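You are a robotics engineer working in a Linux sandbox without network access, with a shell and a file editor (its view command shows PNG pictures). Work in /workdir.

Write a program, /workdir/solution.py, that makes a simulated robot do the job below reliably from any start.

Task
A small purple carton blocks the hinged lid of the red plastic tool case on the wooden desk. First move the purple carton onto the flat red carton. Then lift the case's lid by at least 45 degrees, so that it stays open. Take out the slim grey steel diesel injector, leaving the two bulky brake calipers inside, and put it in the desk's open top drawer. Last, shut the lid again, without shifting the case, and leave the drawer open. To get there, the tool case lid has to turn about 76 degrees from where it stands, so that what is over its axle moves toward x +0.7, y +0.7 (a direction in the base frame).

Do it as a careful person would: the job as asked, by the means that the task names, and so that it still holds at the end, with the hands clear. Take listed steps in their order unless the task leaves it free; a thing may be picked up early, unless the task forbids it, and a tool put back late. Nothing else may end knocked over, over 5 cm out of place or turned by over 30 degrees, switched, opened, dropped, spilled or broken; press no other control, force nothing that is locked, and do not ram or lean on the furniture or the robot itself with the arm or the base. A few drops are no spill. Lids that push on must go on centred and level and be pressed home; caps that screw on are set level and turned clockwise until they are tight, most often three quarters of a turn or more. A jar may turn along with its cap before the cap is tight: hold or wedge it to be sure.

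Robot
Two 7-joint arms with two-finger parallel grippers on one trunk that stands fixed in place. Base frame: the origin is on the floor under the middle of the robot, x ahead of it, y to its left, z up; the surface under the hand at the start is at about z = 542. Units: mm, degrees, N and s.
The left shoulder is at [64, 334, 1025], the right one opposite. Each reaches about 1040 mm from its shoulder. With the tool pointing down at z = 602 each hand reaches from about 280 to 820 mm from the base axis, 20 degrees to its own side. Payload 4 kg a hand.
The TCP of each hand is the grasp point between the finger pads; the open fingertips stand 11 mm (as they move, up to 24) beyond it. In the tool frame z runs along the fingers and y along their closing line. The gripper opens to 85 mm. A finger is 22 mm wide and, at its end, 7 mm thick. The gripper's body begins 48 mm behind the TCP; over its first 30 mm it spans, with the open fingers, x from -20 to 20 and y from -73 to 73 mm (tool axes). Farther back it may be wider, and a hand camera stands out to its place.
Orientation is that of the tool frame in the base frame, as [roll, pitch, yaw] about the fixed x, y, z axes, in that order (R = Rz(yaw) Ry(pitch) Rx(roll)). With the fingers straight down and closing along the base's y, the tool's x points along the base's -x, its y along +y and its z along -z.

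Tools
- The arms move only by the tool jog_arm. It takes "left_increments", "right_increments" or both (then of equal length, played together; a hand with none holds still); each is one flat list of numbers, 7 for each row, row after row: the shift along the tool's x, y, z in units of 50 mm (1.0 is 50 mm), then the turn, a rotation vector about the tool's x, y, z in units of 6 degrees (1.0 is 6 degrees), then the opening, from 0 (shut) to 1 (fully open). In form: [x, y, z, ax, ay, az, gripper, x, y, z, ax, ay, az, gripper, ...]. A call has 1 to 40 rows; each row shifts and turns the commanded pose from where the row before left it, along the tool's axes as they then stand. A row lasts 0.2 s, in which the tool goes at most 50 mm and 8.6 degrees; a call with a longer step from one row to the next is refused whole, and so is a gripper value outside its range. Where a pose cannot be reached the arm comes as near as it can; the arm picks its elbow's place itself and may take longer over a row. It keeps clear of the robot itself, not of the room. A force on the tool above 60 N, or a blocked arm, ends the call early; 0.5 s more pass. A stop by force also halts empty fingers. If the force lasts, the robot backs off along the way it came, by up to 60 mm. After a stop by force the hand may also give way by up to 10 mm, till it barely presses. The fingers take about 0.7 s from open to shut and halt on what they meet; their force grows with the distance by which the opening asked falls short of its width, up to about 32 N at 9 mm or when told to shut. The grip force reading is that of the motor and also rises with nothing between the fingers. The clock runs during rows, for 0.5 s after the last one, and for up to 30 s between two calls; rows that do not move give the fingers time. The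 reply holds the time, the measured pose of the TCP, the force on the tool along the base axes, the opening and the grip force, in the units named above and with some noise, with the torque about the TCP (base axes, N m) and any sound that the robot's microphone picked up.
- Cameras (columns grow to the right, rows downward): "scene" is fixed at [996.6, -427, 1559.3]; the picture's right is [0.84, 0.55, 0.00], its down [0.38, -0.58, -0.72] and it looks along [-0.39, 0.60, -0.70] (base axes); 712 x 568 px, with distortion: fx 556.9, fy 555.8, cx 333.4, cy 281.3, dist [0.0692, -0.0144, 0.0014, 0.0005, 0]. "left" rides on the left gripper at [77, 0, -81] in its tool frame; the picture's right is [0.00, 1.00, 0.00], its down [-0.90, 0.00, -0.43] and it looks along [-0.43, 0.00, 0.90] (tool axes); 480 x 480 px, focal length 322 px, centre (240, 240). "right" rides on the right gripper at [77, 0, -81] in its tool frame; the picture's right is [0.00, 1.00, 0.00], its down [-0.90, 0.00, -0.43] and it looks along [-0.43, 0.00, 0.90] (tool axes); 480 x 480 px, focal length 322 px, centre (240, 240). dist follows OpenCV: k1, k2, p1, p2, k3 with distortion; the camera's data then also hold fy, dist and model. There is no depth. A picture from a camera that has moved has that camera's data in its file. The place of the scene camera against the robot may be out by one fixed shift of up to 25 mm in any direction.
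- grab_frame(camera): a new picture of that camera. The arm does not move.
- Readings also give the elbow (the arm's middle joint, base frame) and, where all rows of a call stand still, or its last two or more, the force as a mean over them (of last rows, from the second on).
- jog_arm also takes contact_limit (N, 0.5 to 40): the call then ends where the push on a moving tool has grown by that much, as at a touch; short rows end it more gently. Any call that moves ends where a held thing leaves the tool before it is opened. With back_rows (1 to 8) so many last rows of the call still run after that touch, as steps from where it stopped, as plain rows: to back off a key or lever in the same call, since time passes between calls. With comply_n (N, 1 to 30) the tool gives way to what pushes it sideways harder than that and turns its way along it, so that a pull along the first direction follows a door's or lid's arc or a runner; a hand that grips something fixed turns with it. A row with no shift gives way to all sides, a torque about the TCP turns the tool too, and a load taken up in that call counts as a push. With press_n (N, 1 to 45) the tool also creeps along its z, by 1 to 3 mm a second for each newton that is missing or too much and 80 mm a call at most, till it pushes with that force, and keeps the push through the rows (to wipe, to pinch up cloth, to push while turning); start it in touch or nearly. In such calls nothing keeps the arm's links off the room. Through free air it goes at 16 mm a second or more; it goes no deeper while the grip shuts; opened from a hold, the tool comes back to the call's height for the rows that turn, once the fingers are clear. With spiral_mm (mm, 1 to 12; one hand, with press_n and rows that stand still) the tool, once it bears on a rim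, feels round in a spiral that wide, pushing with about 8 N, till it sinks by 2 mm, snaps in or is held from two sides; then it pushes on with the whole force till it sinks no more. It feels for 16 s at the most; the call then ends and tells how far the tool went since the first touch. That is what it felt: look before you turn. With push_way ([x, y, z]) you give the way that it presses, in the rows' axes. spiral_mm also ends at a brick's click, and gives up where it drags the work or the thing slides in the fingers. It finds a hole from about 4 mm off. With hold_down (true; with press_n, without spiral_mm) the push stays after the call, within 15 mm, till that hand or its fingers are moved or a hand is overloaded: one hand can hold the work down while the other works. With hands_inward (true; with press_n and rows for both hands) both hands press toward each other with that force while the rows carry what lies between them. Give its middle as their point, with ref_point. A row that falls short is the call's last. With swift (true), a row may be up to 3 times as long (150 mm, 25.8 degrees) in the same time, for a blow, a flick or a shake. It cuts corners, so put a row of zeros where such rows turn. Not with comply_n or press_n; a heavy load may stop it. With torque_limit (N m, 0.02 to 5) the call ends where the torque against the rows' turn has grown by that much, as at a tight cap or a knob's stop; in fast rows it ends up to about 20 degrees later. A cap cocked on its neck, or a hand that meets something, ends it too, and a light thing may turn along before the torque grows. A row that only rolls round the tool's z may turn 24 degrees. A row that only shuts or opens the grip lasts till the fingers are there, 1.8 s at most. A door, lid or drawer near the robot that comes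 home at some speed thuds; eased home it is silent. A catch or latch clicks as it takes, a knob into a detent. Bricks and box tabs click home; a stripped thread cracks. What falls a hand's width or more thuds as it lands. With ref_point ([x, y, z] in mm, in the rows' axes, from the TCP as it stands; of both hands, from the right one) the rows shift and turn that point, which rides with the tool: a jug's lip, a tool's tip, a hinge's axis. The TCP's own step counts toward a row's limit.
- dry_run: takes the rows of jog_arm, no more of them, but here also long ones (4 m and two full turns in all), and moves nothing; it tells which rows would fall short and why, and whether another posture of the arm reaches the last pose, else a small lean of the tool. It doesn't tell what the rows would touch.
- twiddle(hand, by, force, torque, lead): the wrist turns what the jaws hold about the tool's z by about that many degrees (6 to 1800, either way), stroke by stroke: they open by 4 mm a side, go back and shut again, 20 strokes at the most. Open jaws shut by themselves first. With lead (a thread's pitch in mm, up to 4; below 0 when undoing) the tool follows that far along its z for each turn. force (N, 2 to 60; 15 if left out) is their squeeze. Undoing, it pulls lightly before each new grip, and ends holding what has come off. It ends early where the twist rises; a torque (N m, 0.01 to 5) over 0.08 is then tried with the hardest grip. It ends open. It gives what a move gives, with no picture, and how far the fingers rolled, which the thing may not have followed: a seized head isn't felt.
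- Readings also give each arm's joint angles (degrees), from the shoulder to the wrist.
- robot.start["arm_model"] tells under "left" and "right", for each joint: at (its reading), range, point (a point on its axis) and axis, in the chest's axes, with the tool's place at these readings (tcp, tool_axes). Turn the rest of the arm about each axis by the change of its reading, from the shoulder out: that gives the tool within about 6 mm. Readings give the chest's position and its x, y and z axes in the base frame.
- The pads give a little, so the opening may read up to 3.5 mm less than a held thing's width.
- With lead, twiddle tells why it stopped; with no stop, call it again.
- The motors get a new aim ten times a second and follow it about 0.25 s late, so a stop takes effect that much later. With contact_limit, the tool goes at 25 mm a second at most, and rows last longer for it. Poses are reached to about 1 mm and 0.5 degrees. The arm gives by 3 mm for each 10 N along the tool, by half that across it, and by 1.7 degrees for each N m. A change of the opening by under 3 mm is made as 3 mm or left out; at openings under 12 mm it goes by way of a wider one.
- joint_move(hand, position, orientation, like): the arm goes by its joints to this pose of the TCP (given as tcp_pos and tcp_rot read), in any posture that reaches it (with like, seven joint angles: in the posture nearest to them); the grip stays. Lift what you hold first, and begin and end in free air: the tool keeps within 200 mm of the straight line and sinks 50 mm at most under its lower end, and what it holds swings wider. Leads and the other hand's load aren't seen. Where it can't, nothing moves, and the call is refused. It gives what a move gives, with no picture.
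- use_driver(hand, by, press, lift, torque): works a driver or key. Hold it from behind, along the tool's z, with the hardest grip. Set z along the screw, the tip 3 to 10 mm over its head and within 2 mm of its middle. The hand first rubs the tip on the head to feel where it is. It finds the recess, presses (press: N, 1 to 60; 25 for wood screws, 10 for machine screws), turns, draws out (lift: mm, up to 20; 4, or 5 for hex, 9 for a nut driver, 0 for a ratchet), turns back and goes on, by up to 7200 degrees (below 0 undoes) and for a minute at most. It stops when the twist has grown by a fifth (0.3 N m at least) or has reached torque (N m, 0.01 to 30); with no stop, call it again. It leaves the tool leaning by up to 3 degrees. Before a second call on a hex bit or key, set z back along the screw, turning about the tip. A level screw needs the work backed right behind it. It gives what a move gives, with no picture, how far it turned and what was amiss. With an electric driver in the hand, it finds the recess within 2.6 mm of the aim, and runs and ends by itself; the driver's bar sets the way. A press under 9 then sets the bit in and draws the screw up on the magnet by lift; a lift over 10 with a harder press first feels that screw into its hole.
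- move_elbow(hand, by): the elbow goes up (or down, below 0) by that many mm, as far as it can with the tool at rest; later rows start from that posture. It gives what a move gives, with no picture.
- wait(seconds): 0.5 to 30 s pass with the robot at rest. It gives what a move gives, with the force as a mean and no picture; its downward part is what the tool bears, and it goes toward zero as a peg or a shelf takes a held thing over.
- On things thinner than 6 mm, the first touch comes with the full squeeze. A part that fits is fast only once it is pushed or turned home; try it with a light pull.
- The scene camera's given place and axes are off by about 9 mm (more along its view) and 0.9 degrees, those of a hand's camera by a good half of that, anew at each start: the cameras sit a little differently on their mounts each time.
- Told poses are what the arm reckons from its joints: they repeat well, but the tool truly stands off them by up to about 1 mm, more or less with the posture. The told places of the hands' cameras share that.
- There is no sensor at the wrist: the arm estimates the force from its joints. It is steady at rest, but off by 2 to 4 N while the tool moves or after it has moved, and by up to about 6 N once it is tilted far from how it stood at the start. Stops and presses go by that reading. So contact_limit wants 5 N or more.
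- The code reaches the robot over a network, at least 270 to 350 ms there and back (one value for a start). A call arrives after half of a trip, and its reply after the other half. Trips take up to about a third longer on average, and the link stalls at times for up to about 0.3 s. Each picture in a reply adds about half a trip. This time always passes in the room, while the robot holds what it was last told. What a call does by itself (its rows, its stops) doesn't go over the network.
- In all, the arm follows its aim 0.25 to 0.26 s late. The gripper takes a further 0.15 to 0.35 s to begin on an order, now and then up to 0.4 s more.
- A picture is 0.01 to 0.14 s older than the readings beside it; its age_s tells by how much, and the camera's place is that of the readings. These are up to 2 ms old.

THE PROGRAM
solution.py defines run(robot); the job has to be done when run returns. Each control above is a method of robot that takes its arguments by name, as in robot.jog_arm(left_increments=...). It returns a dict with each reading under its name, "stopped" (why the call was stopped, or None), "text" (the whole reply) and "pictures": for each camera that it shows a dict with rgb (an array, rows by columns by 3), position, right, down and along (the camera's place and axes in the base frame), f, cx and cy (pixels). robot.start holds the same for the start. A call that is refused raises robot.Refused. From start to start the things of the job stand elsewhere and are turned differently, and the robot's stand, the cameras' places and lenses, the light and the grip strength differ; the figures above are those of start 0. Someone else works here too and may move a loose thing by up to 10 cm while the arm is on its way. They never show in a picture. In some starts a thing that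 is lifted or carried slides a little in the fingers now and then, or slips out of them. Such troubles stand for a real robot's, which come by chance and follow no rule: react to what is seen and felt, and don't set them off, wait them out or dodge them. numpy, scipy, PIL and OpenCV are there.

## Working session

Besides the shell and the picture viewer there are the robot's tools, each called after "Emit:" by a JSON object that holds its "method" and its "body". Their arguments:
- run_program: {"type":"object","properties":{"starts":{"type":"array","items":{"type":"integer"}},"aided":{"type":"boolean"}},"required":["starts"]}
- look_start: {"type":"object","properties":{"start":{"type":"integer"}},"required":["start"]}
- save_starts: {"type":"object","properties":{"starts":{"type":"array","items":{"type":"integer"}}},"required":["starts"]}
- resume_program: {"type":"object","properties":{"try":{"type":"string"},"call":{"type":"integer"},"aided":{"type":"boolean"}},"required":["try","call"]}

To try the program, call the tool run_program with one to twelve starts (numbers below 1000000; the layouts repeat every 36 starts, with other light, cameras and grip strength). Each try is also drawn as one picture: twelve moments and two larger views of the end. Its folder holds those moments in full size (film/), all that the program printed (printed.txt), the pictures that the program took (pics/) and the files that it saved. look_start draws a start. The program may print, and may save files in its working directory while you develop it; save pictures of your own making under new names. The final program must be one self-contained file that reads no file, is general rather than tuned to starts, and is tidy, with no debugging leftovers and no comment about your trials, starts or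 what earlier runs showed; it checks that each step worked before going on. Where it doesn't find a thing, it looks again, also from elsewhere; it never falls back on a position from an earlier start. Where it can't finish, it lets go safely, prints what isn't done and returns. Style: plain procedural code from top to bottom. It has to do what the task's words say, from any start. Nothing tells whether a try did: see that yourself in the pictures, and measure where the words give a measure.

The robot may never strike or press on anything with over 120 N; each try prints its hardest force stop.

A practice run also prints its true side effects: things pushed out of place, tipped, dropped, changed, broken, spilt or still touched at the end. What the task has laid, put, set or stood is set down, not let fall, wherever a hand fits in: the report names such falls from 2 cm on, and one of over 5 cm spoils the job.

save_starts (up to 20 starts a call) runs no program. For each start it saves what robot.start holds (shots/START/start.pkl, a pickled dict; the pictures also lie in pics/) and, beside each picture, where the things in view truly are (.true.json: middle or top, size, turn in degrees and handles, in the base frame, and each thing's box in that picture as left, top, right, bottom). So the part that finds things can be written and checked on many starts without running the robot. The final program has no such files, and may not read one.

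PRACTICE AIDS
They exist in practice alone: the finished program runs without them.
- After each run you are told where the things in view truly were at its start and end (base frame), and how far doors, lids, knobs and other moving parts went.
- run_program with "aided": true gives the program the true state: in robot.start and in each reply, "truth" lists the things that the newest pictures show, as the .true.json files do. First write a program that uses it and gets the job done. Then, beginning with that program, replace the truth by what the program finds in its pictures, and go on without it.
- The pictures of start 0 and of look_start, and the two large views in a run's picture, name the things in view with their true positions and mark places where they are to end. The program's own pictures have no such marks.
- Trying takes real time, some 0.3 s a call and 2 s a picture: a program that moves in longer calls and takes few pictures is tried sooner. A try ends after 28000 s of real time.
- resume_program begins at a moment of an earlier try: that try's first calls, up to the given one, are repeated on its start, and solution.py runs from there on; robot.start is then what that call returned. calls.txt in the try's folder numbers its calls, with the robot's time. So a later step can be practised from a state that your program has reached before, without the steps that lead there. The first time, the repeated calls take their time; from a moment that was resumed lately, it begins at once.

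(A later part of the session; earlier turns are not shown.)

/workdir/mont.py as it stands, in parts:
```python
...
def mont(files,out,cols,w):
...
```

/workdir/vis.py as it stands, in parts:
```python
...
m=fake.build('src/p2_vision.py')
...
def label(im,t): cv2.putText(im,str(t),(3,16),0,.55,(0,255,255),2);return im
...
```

Emit:
{"method": "run_program", "body": {"starts": [506,509,512,515,518,521,524,527,530,533,536,539]}}

```text
start 506: the program ran to its end; ended at 350 s after 131 calls; force stops 0; side effects: none; picture: runs/037_start506/film.png
truly, at the start (base frame, mm): box of stem seals middle [794.0, -617.0, 864.0], turned -30.0 degrees; box of piston rings middle [654.0, -229.0, 757.0], turned 61.0 degrees; tool case lid middle [760.0, -550.0, 830.0], turned to -0.0 degrees (shut 0.0, open 105.0); wooden desk top drawer top [457.0, -344.0, 542.0], turned -90.0 degrees; can of copper grease middle [608.0, 218.0, 1249.0], turned -89.0 degrees; brake caliper middle [622.0, 69.0, 957.0], turned -90.0 degrees; brake caliper middle [622.0, 220.0, 957.0], turned -89.0 degrees
truly, at the end (base frame, mm): box of stem seals middle [655.0, -229.0, 800.0], turned -30.0 degrees; box of piston rings middle [654.0, -229.0, 757.0], turned 61.0 degrees; tool case lid middle [760.0, -550.0, 830.0], turned to -0.0 degrees (shut 0.0, open 105.0); diesel injector middle [396.0, -289.0, 582.0], turned -45.0 degrees; wooden desk top drawer top [458.0, -344.0, 542.0], turned -90.0 degrees; can of copper grease middle [608.0, 218.0, 1249.0], turned -89.0 degrees; can of copper grease middle [607.0, 308.0, 1249.0], turned -88.0 degrees
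truly, parts that move: tool case lid turns from 0 (shut) to 105 (open) degrees: -0 at the start, -0 to 78.4 on the way, -0 at the end; second spray bottle trigger turns from 0 (shut) to 20 (open) degrees: -0 at the start, -0 to -0 on the way, -0 at the end; spray bottle trigger turns from 0 (shut) to 20 (open) degrees: -0 at the start, -0 to -0 on the way, -0 at the end; wooden desk top drawer slides from 0 (shut) to 332 (open) mm: 260 at the start, 260 to 260 on the way, 260 at the end; wooden desk bottom drawer slides from 0 (shut) to 332 (open) mm: 0 at the start, 0 to 0 on the way, 0 at the end
The job is done.

start 509: the program ran to its end; ended at 347 s after 128 calls; force stops 0; side effects: none; picture: runs/037_start509/film.png
truly, at the start (base frame, mm): box of stem seals middle [843.0, 117.0, 864.0], turned 123.0 degrees; box of piston rings middle [625.0, 215.0, 757.0], turned 130.0 degrees; tool case lid middle [886.0, 108.0, 830.0], turned to -0.0 degrees (shut 0.0, open 105.0); wooden desk top drawer top [531.0, 45.0, 542.0], turned -45.0 degrees; brake caliper middle [356.0, 454.0, 957.0], turned -45.0 degrees
truly, at the end (base frame, mm): box of stem seals middle [624.0, 216.0, 800.0], turned 177.0 degrees; box of piston rings middle [625.0, 215.0, 757.0], turned 130.0 degrees; tool case lid middle [886.0, 108.0, 830.0], turned to -0.0 degrees (shut 0.0, open 105.0); diesel injector middle [445.0, 66.0, 582.0], turned 15.0 degrees; wooden desk top drawer top [531.0, 45.0, 542.0], turned -45.0 degrees
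truly, parts that move: tool case lid turns from 0 (shut) to 105 (open) degrees: -0 at the start, -0 to 78.2 on the way, -0 at the end; second spray bottle trigger turns from 0 (shut) to 20 (open) degrees: -0 at the start, -0 to -0 on the way, -0 at the end; wooden desk top drawer slides from 0 (shut) to 332 (open) mm: 260 at the start, 260 to 260 on the way, 260 at the end; wooden desk bottom drawer slides from 0 (shut) to 332 (open) mm: 0 at the start, 0 to 0 on the way, 0 at the end
The job is done.

start 512: the program ran to its end; ended at 298 s after 108 calls; force stops 0; side effects: none; picture: runs/037_start512/film.png
truly, at the start (base frame, mm): box of stem seals middle [852.0, -668.0, 864.0], turned 147.0 degrees; box of piston rings middle [774.0, -330.0, 757.0], turned -120.0 degrees; tool case lid middle [842.0, -600.0, 830.0], turned to -0.0 degrees (shut 0.0, open 105.0); wooden desk top drawer top [557.0, -394.0, 542.0], turned -90.0 degrees; can of copper grease middle [708.0, 168.0, 1249.0], turned -89.0 degrees; brake caliper middle [722.0, 19.0, 957.0], turned -90.0 degrees; can of copper grease middle [707.0, 258.0, 1249.0], turned -88.0 degrees; brake caliper middle [722.0, 170.0, 957.0], turned -89.0 degrees
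truly, at the end (base frame, mm): box of stem seals middle [773.0, -329.0, 800.0], turned 147.0 degrees; box of piston rings middle [774.0, -330.0, 757.0], turned -120.0 degrees; tool case lid middle [842.0, -600.0, 830.0], turned to -0.0 degrees (shut 0.0, open 105.0); diesel injector middle [491.0, -345.0, 582.0], turned -45.0 degrees; wooden desk top drawer top [558.0, -394.0, 542.0], turned -90.0 degrees
truly, parts that move: tool case lid turns from 0 (shut) to 105 (open) degrees: -0 at the start, -0 to 78.7 on the way, -0 at the end; wooden desk top drawer slides from 0 (shut) to 332 (open) mm: 260 at the start, 260 to 260 on the way, 260 at the end; wooden desk bottom drawer slides from 0 (shut) to 332 (open) mm: 0 at the start, 0 to 0 on the way, 0 at the end
The job is done.

start 515: the program ran to its end; ended at 325 s after 125 calls; force stops 0; side effects: none; picture: runs/037_start515/film.png
truly, at the start (base frame, mm): box of stem seals middle [774.0, 113.0, 864.0], turned 91.0 degrees; box of piston rings middle [603.0, 275.0, 757.0], turned -144.0 degrees; tool case lid middle [894.0, 116.0, 830.0], turned to -0.0 degrees (shut 0.0, open 105.0); wooden desk top drawer top [531.0, 45.0, 542.0], turned -45.0 degrees; brake caliper middle [356.0, 454.0, 957.0], turned -45.0 degrees; can of copper grease middle [240.0, 549.0, 1249.0], turned -44.0 degrees; brake caliper middle [249.0, 560.0, 957.0], turned -44.0 degrees
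truly, at the end (base frame, mm): box of stem seals middle [606.0, 276.0, 800.0], turned 80.0 degrees; box of piston rings middle [603.0, 275.0, 757.0], turned -144.0 degrees; tool case lid middle [894.0, 116.0, 830.0], turned to -0.0 degrees (shut 0.0, open 105.0); diesel injector middle [464.0, 48.0, 582.0], turned 15.0 degrees; wooden desk top drawer top [531.0, 45.0, 542.0], turned -45.0 degrees; can of copper grease middle [240.0, 549.0, 1249.0], turned -44.0 degrees; can of copper grease middle [176.0, 612.0, 1249.0], turned -43.0 degrees
truly, parts that move: tool case lid turns from 0 (shut) to 105 (open) degrees: -0 at the start, -0 to 77.1 on the way, -0 at the end; second spray bottle trigger turns from 0 (shut) to 20 (open) degrees: -0 at the start, -0 to -0 on the way, -0 at the end; spray bottle trigger turns from 0 (shut) to 20 (open) degrees: -0 at the start, -0 to -0 on the way, -0 at the end; wooden desk top drawer slides from 0 (shut) to 332 (open) mm: 260 at the start, 260 to 260 on the way, 260 at the end; wooden desk bottom drawer slides from 0 (shut) to 332 (open) mm: 0 at the start, 0 to 0 on the way, 0 at the end
The job is done.

start 518: the program ran to its end; ended at 291 s after 113 calls; force stops 0; side effects: none; picture: runs/037_start518/film.png
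truly, at the start (base frame, mm): box of stem seals middle [832.0, -17.0, 864.0], turned -22.0 degrees; box of piston rings middle [535.0, 131.0, 757.0], turned -178.0 degrees; tool case lid middle [843.0, 65.0, 830.0], turned to -0.0 degrees (shut 0.0, open 105.0); wooden desk top drawer top [531.0, 45.0, 542.0], turned -45.0 degrees; can of copper grease middle [240.0, 549.0, 1249.0], turned -44.0 degrees; brake caliper middle [356.0, 454.0, 957.0], turned -45.0 degrees
truly, at the end (base frame, mm): box of stem seals middle [533.0, 132.0, 800.0], turned -22.0 degrees; box of piston rings middle [535.0, 131.0, 757.0], turned -178.0 degrees; tool case lid middle [843.0, 65.0, 830.0], turned to -0.0 degrees (shut 0.0, open 105.0); diesel injector middle [460.0, 22.0, 582.0], turned 30.0 degrees; wooden desk top drawer top [531.0, 45.0, 542.0], turned -45.0 degrees; can of copper grease middle [240.0, 549.0, 1249.0], turned -44.0 degrees; can of copper grease middle [176.0, 612.0, 1249.0], turned -43.0 degrees
truly, parts that move: tool case lid turns from 0 (shut) to 105 (open) degrees: -0 at the start, -0 to 77.7 on the way, -0 at the end; wooden desk top drawer slides from 0 (shut) to 332 (open) mm: 260 at the start, 260 to 260 on the way, 260 at the end; second spray bottle trigger turns from 0 (shut) to 20 (open) degrees: -0 at the start, -0 to -0 on the way, -0 at the end
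The job is done.

start 521: the program ran to its end; ended at 309 s after 124 calls; force stops 0; side effects: none; picture: runs/037_start521/film.png
truly, at the start (base frame, mm): box of stem seals middle [892.0, -41.0, 864.0], turned 47.0 degrees; box of piston rings middle [503.0, 218.0, 757.0], turned -41.0 degrees; tool case lid middle [791.0, 13.0, 830.0], turned to -0.0 degrees (shut 0.0, open 105.0); wooden desk top drawer top [531.0, 45.0, 542.0], turned -45.0 degrees
truly, at the end (base frame, mm): box of stem seals middle [503.0, 218.0, 800.0], turned 49.0 degrees; box of piston rings middle [503.0, 218.0, 757.0], turned -41.0 degrees; tool case lid middle [791.0, 13.0, 830.0], turned to -0.0 degrees (shut 0.0, open 105.0); diesel injector middle [447.0, 33.0, 582.0], turned 0.0 degrees; wooden desk top drawer top [531.0, 45.0, 542.0], turned -45.0 degrees
truly, parts that move: tool case lid turns from 0 (shut) to 105 (open) degrees: -0 at the start, -0 to 78 on the way, -0 at the end; second spray bottle trigger turns from 0 (shut) to 20 (open) degrees: -0 at the start, -0 to -0 on the way, -0 at the end; wooden desk top drawer slides from 0 (shut) to 332 (open) mm: 260 at the start, 260 to 260 on the way, 260 at the end; spray bottle trigger turns from 0 (shut) to 20 (open) degrees: -0 at the start, -0 to -0 on the way, -0 at the end
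The job is done.

start 524: the program ran to its end; ended at 307 s after 117 calls; force stops 0; side effects: none; picture: runs/037_start524/film.png
truly, at the start (base frame, mm): box of stem seals middle [775.0, -765.0, 864.0], turned -129.0 degrees; box of piston rings middle [597.0, -429.0, 757.0], turned -108.0 degrees; tool case lid middle [709.0, -708.0, 830.0], turned to -0.0 degrees (shut 0.0, open 105.0); wooden desk top drawer top [507.0, -444.0, 542.0], turned -90.0 degrees; can of copper grease middle [658.0, 118.0, 1249.0], turned -89.0 degrees; brake caliper middle [672.0, -31.0, 957.0], turned -90.0 degrees; can of copper grease middle [657.0, 208.0, 1249.0], turned -88.0 degrees; brake caliper middle [672.0, 120.0, 957.0], turned -89.0 degrees; brake caliper middle [672.0, 271.0, 957.0], turned -93.0 degrees
truly, at the end (base frame, mm): box of stem seals middle [599.0, -429.0, 800.0], turned -129.0 degrees; box of piston rings middle [597.0, -429.0, 757.0], turned -108.0 degrees; tool case lid middle [709.0, -708.0, 830.0], turned to -0.0 degrees (shut 0.0, open 105.0); diesel injector middle [435.0, -392.0, 582.0], turned -31.0 degrees; wooden desk top drawer top [508.0, -444.0, 542.0], turned -90.0 degrees
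truly, parts that move: tool case lid turns from 0 (shut) to 105 (open) degrees: -0 at the start, -0 to 77.5 on the way, -0 at the end; second spray bottle trigger turns from 0 (shut) to 20 (open) degrees: -0 at the start, -0 to -0 on the way, -0 at the end; wooden desk top drawer slides from 0 (shut) to 332 (open) mm: 260 at the start, 260 to 260 on the way, 260 at the end; wooden desk bottom drawer slides from 0 (shut) to 332 (open) mm: 0 at the start, 0 to 0 on the way, 0 at the end
The job is done.

start 527: the program ran to its end; ended at 369 s after 139 calls; force stops 0; side effects: none; picture: runs/037_start527/film.png
truly, at the start (base frame, mm): box of stem seals middle [972.0, 162.0, 864.0], turned -28.0 degrees; box of piston rings middle [608.0, 287.0, 757.0], turned -138.0 degrees; tool case lid middle [913.0, 135.0, 830.0], turned to -0.0 degrees (shut 0.0, open 105.0); wooden desk top drawer top [531.0, 45.0, 542.0], turned -45.0 degrees; can of copper grease middle [240.0, 549.0, 1249.0], turned -44.0 degrees; brake caliper middle [356.0, 454.0, 957.0], turned -45.0 degrees
truly, at the end (base frame, mm): box of stem seals middle [603.0, 290.0, 800.0], turned 42.0 degrees; box of piston rings middle [608.0, 287.0, 757.0], turned -138.0 degrees; tool case lid middle [913.0, 135.0, 830.0], turned to -0.0 degrees (shut 0.0, open 105.0); diesel injector middle [447.0, 60.0, 582.0], turned 15.0 degrees; wooden desk top drawer top [531.0, 45.0, 542.0], turned -45.0 degrees; can of copper grease middle [240.0, 549.0, 1249.0], turned -44.0 degrees; can of copper grease middle [176.0, 612.0, 1249.0], turned -43.0 degrees
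truly, parts that move: tool case lid turns from 0 (shut) to 105 (open) degrees: -0 at the start, -0 to 77.6 on the way, -0 at the end; second spray bottle trigger turns from 0 (shut) to 20 (open) degrees: -0 at the start, -0 to -0 on the way, -0 at the end; wooden desk top drawer slides from 0 (shut) to 332 (open) mm: 260 at the start, 260 to 260 on the way, 260 at the end
The job is done.

start 530: the program ran to its end; ended at 289 s after 111 calls; force stops 0; side effects: none; picture: runs/037_start530/film.png
truly, at the start (base frame, mm): box of stem seals middle [843.0, 31.0, 864.0], turned 54.0 degrees; box of piston rings middle [557.0, 180.0, 757.0], turned -104.0 degrees; tool case lid middle [877.0, 28.0, 830.0], turned to -0.0 degrees (shut 0.0, open 105.0); wooden desk top drawer top [567.0, 9.0, 542.0], turned -45.0 degrees; brake caliper middle [391.0, 418.0, 957.0], turned -45.0 degrees; can of copper grease middle [276.0, 513.0, 1249.0], turned -44.0 degrees; brake caliper middle [284.0, 525.0, 957.0], turned -44.0 degrees; can of copper grease middle [212.0, 576.0, 1249.0], turned -43.0 degrees
truly, at the end (base frame, mm): box of stem seals middle [556.0, 182.0, 800.0], turned 54.0 degrees; box of piston rings middle [557.0, 180.0, 757.0], turned -104.0 degrees; tool case lid middle [877.0, 29.0, 830.0], turned to -0.0 degrees (shut 0.0, open 105.0); diesel injector middle [495.0, 8.0, 582.0], turned 0.0 degrees; wooden desk top drawer top [567.0, 9.0, 542.0], turned -45.0 degrees; can of copper grease middle [276.0, 513.0, 1249.0], turned -44.0 degrees; can of copper grease middle [212.0, 576.0, 1249.0], turned -43.0 degrees
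truly, parts that move: tool case lid turns from 0 (shut) to 105 (open) degrees: -0 at the start, -0 to 78.5 on the way, -0 at the end; second spray bottle trigger turns from 0 (shut) to 20 (open) degrees: -0 at the start, -0 to -0 on the way, -0 at the end; wooden desk top drawer slides from 0 (shut) to 332 (open) mm: 260 at the start, 260 to 260 on the way, 260 at the end
The job is done.

start 533: the program ran to its end; ended at 322 s after 126 calls; force stops 0; side effects: none; picture: runs/037_start533/film.png
truly, at the start (base frame, mm): box of stem seals middle [853.0, 141.0, 864.0], turned 35.0 degrees; box of piston rings middle [641.0, 174.0, 757.0], turned -52.0 degrees; tool case lid middle [915.0, 137.0, 830.0], turned to -0.0 degrees (shut 0.0, open 105.0); wooden desk top drawer top [567.0, 80.0, 542.0], turned -45.0 degrees; can of copper grease middle [276.0, 584.0, 1249.0], turned -44.0 degrees; brake caliper middle [391.0, 489.0, 957.0], turned -45.0 degrees
truly, at the end (base frame, mm): box of stem seals middle [642.0, 175.0, 800.0], turned 36.0 degrees; box of piston rings middle [641.0, 174.0, 757.0], turned -52.0 degrees; tool case lid middle [915.0, 137.0, 830.0], turned to -0.0 degrees (shut 0.0, open 105.0); diesel injector middle [488.0, 101.0, 582.0], turned 15.0 degrees; wooden desk top drawer top [567.0, 80.0, 542.0], turned -45.0 degrees; can of copper grease middle [276.0, 584.0, 1249.0], turned -44.0 degrees
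truly, parts that move: tool case lid turns from 0 (shut) to 105 (open) degrees: -0 at the start, -0 to 77.9 on the way, -0 at the end; wooden desk top drawer slides from 0 (shut) to 332 (open) mm: 260 at the start, 260 to 260 on the way, 260 at the end
The job is done.

start 536: the program ran to its end; ended at 298 s after 111 calls; force stops 0; side effects: none; picture: runs/037_start536/film.png
truly, at the start (base frame, mm): box of stem seals middle [894.0, 31.0, 864.0], turned 171.0 degrees; box of piston rings middle [469.0, 228.0, 757.0], turned 117.0 degrees; tool case lid middle [883.0, -22.0, 830.0], turned to -0.0 degrees (shut 0.0, open 105.0); wooden desk top drawer top [531.0, 45.0, 542.0], turned -45.0 degrees; brake caliper middle [356.0, 454.0, 957.0], turned -45.0 degrees; can of copper grease middle [240.0, 549.0, 1249.0], turned -44.0 degrees
truly, at the end (base frame, mm): box of stem seals middle [466.0, 227.0, 800.0], turned -159.0 degrees; box of piston rings middle [469.0, 228.0, 757.0], turned 117.0 degrees; tool case lid middle [883.0, -22.0, 830.0], turned to -0.0 degrees (shut 0.0, open 105.0); diesel injector middle [449.0, 39.0, 582.0], turned 45.0 degrees; wooden desk top drawer top [531.0, 45.0, 542.0], turned -45.0 degrees; can of copper grease middle [240.0, 549.0, 1249.0], turned -44.0 degrees
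truly, parts that move: tool case lid turns from 0 (shut) to 105 (open) degrees: -0 at the start, -0 to 78.9 on the way, -0 at the end; second spray bottle trigger turns from 0 (shut) to 20 (open) degrees: -0 at the start, -0 to -0 on the way, -0 at the end; wooden desk top drawer slides from 0 (shut) to 332 (open) mm: 260 at the start, 260 to 260 on the way, 260 at the end; spray bottle trigger turns from 0 (shut) to 20 (open) degrees: -0 at the start, -0 to -0 on the way, -0 at the end
The job is done.

start 539: the program ran to its end; ended at 364 s after 133 calls; force stops 0; side effects: none; picture: runs/037_start539/film.png
truly, at the start (base frame, mm): box of stem seals middle [895.0, 106.0, 864.0], turned -59.0 degrees; box of piston rings middle [689.0, 179.0, 757.0], turned 12.0 degrees; tool case lid middle [911.0, 20.0, 830.0], turned to -0.0 degrees (shut 0.0, open 105.0); wooden desk top drawer top [567.0, 80.0, 542.0], turned -45.0 degrees; brake caliper middle [391.0, 489.0, 957.0], turned -45.0 degrees; brake caliper middle [284.0, 595.0, 957.0], turned -44.0 degrees
truly, at the end (base frame, mm): box of stem seals middle [684.0, 184.0, 800.0], turned -5.0 degrees; box of piston rings middle [689.0, 179.0, 757.0], turned 12.0 degrees; tool case lid middle [911.0, 20.0, 830.0], turned to -0.0 degrees (shut 0.0, open 105.0); diesel injector middle [491.0, 83.0, 582.0], turned 16.0 degrees; wooden desk top drawer top [567.0, 80.0, 542.0], turned -45.0 degrees; brake caliper middle [391.0, 489.0, 957.0], turned -45.0 degrees
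truly, parts that move: tool case lid turns from 0 (shut) to 105 (open) degrees: -0 at the start, -0 to 77.5 on the way, -0 at the end; second spray bottle trigger turns from 0 (shut) to 20 (open) degrees: -0 at the start, -0 to -0 on the way, -0 at the end; wooden desk top drawer slides from 0 (shut) to 332 (open) mm: 260 at the start, 260 to 260 on the way, 260 at the end; wooden desk bottom drawer slides from 0 (shut) to 332 (open) mm: 0 at the start, 0 to 0 on the way, 0 at the end; spray bottle trigger turns from 0 (shut) to 20 (open) degrees: -0 at the start, -0 to -0 on the way, -0 at the end
The job is done.
```

```bash
cd /workdir && export OMP_NUM_THREADS=1 && python3 t_count.py '037_*'; python3 - <<'EOF'
from vis import *
for d in ['036_start469','036_start484','036_start499','036_start502','037_start527','037_start539','037_start521','037_start506']:
    calls=[l.split()[3] for l in open('runs/'+d+'/calls.txt') if len(l.split())>3]
    print(d[-3:],''.join({'grab_frame':'P','jog_arm':'j','joint_move':'M'}[c] for c in calls))
F=[f for f in sorted(glob.glob('runs/036_start484/pics/*.png')) if '/000_' not in f]
mont([label(cv2.imread(f),f.split('/')[-1][:5]) for f in F[6:]],'/tmp/m.png',8,240)
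EOF
```

```text
506 carton [(3, 4), (4, 0)] injector [8] 5 
509 carton [(3, 4), (4, 0)] injector [8] 5 
512 carton [(3, 4), (4, 0)] injector [8] 5 
515 carton [(3, 4), (4, 0)] injector [8] 5 
518 carton [(3, 4), (4, 0)] injector [8] 5 
521 carton [(3, 4), (4, 0)] injector [8] 5 
524 carton [(3, 4), (4, 0)] injector [8] 5 
527 carton [(3, 4), (4, 0)] injector [8] 5 
530 carton [(3, 4), (4, 0)] injector [8] 5 
533 carton [(3, 4), (4, 0)] injector [8] 5 
536 carton [(3, 4), (4, 0)] injector [8] 5 
539 carton [(3, 4), (4, 0)] injector [8] 5 
469 PPMMPjPjPMPMPMPMPMjPjPjjjPjPjjjjMMPMPMjjjjjjjjMMMPMPMMPMMPMMjjPjPjjjjjjjjMjPMPMMMjjjjjjjjMMPMMjjjjMMjPMMMPMPMM
484 PPMMPjPjPMPMPMPMPMjPjPjjjjjMPMPMPMjPjPjjjPjPjjjjMPMPMMjjjjjjjjMPMMMPMMPMMPMMjjPjPjjjjMjPMMPMMjjPjPjjjjjjjjMMjPMMMPMMjjjjjjjjMMPMMjjjjMMjPMMPMPMM
499 PPMMMPjPjPMMPMMMPMMPMjPjMMMPMMPMjPjPjjjPjPjjjjMMMMPMMMMPMMjjjjjjjjMMPMMMMMPMMPMMPMMjjPjPjjjjjjjjMMjPMMMMMPMMjjjjjjjjMMMPMMMjjjjjMMMjPMMPMMMMPMM
502 PPMMMPjPjPMPMPMPMMMPjPjPMMjPjPjjjPjPjjjjMMPMPMjjjjjjjjMMMPMMMPMPMMMPMMjjPjPjjjjjjjjMjPMMMPMMMjjjjjjjjMMMPMMMjjjjMMMjPMMMPMPM
527 PPMMMPjPjPMPMPMPMMMMPjPjPMMMjPjMMMPMMPMjPjPjjjPjPjjjjMMPMPMMjjjjjjjjMMMPMMPMPMPMMMMjjPjPjjjjjjjjMMjPMMMPMMMMMjjjjjjjjMMPMMjjjjjjMMjPMMMPMPM
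539 PPMMMPjPjPMPMPMPMMMMPjPjPMMMjPjPjjjPjPjjjjMMMMPMPMMMjjjjjjjjMMMPMMMPMMMMPMMPMMjjPjPjjjjjjjjMjPMPMMMMMMjjjjjjjjMMMMPMMjjjjMMjPMMMPMPMM
521 PPMMPjPjPMPMPMPMPMjPjMMPMMPMjPjPjjjPjPjjjjMMPMPMjjjjjjjjMMPMMMPMMPMMPMMjjPjPjjjjjjjjMMjPMMMPMMjjjjjjjjMMPMMjjjjjMMjPMMMPMPMM
506 PPMMMPjPjPMMPMMMPMMPMjPjPjjjPjPjjjjMMMPMMMMPMMjjjjjjjjMMPMMMMMPMMPMMPMMjjPjPjjjjjjjjMMjPMMMMMPMMjjjjjjjjMMMMPMMMjjjjMMMjPMMPMMMMPMM
```

View /tmp/m.png

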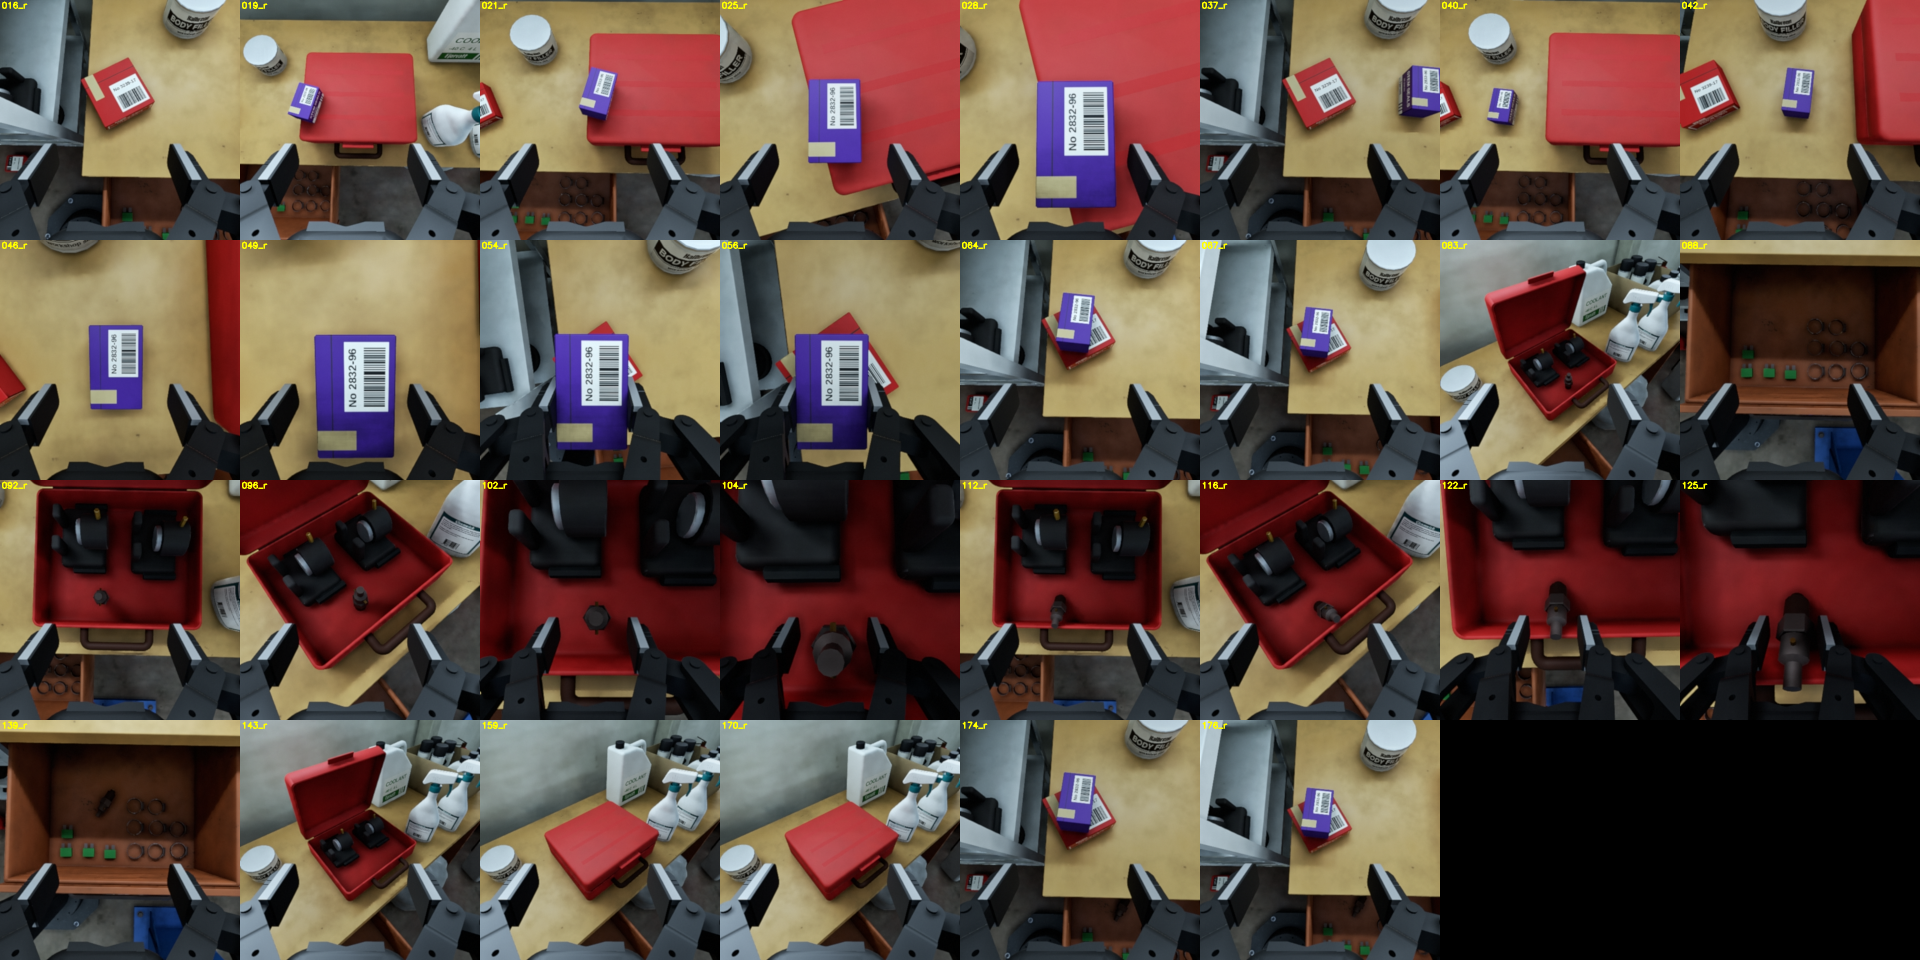

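```bash
cd /workdir && export OMP_NUM_THREADS=1 && sed -n 18,30p runs/036_start484/calls.txt | tr '\n' ';'; echo; sed -n 78,88p runs/036_start484/calls.txt | tr '\n' ';'; python3 - <<'EOF'
from vis import *
ims=[]
for d in sorted(glob.glob('runs/03[67]_*')):
    im=cv2.imread(d+'/film.png')[600:1000,70:570]
    ims.append(label(im.copy(),d[-3:]))
mont(ims,'/tmp/e.png',6,320)
EOF
```

```text
18 43.1 s joint_move;19 44.5 s jog_arm;20 44.8 s grab_frame;21 48.4 s jog_arm;22 48.7 s grab_frame;23 50.8 s jog_arm;24 52.2 s jog_arm;25 54.4 s jog_arm;26 56.2 s jog_arm;27 58.0 s jog_arm;28 60.6 s joint_move;29 60.9 s grab_frame;30 66.0 s joint_move;
78 177.5 s jog_arm;79 177.8 s grab_frame;80 181.7 s jog_arm;81 182.1 s grab_frame;82 184.1 s jog_arm;83 186.1 s jog_arm;84 188.2 s jog_arm;85 190.1 s jog_arm;86 192.2 s joint_move;87 193.8 s jog_arm;88 194.1 s grab_frame;
```

View /tmp/e.png

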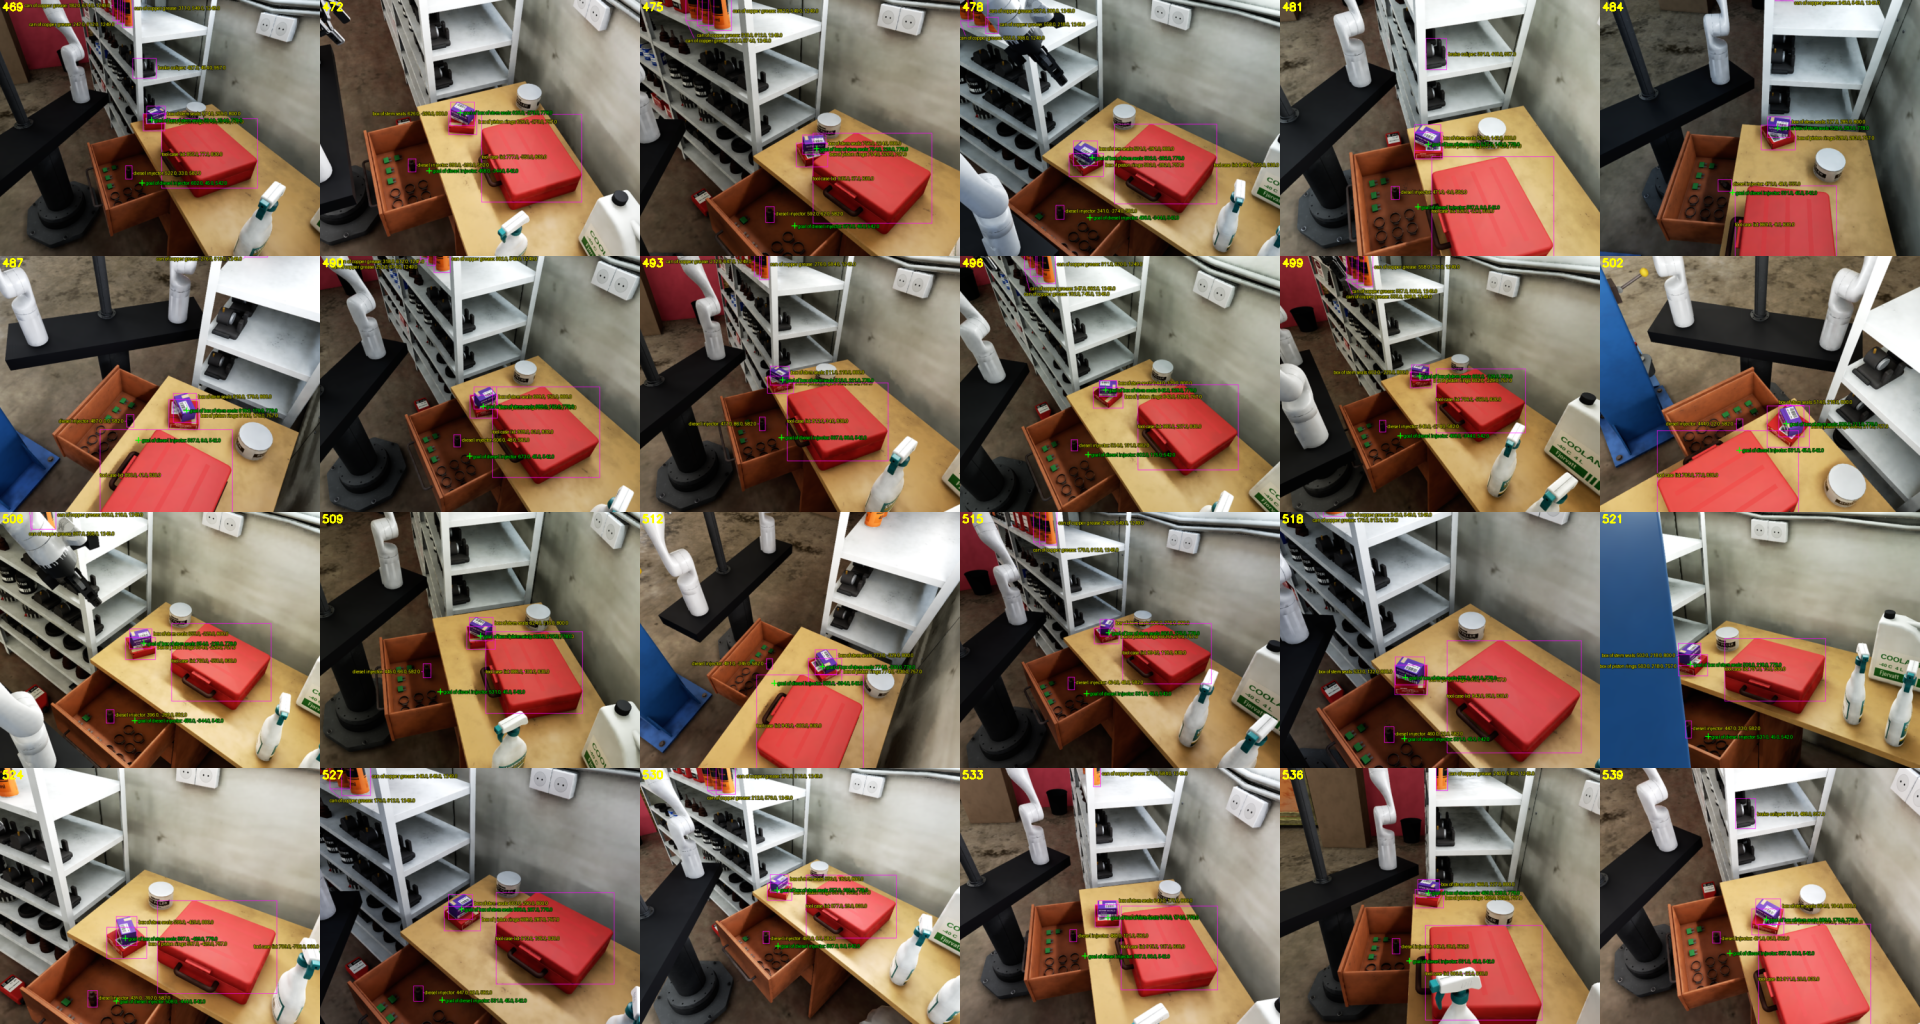

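```bash
cd /workdir && cmp solution.py runs/037_start539/solution.py && cmp solution.py final_v3.py && echo same; grep -nE "truth|pickle|[^_a-z]open\(|_DROP|sleep" solution.py; grep -n "#" solution.py | grep -v -- "-----"; cat runs/03[67]_*/printed.txt | sort | uniq -c
```

```text
same
19:# Robot.
23:SHOULDER_TORQUE = 39500.0  # N mm
24:ARM_WEIGHTS = np.array([22.4, 22.6, 12.2])  # N, as if they hung at the elbow, the wrist and the TCP.
25:MOUNT_PLAY = np.array([2.5, 2.5, 5.0, 0.3, 0.3, 0.3])  # How far a hand camera may sit off its told pose.
27:JAW_DEPTH = 25.0  # What reaches farther behind the TCP is caught by the fingers' links.
29:# Desk. Its frame lies under the top's front left corner, x toward the wall and y to the left.
34:# Tool case. Its frame lies in the middle of the hinge, with the desk's sense of axes.
41:# Loose things.
45:INJECTOR_PROFILE = (8, 13.0), (27, 11.0), (40, 6.0)  # Distance from its middle, radius.
     24 The job is done.
```

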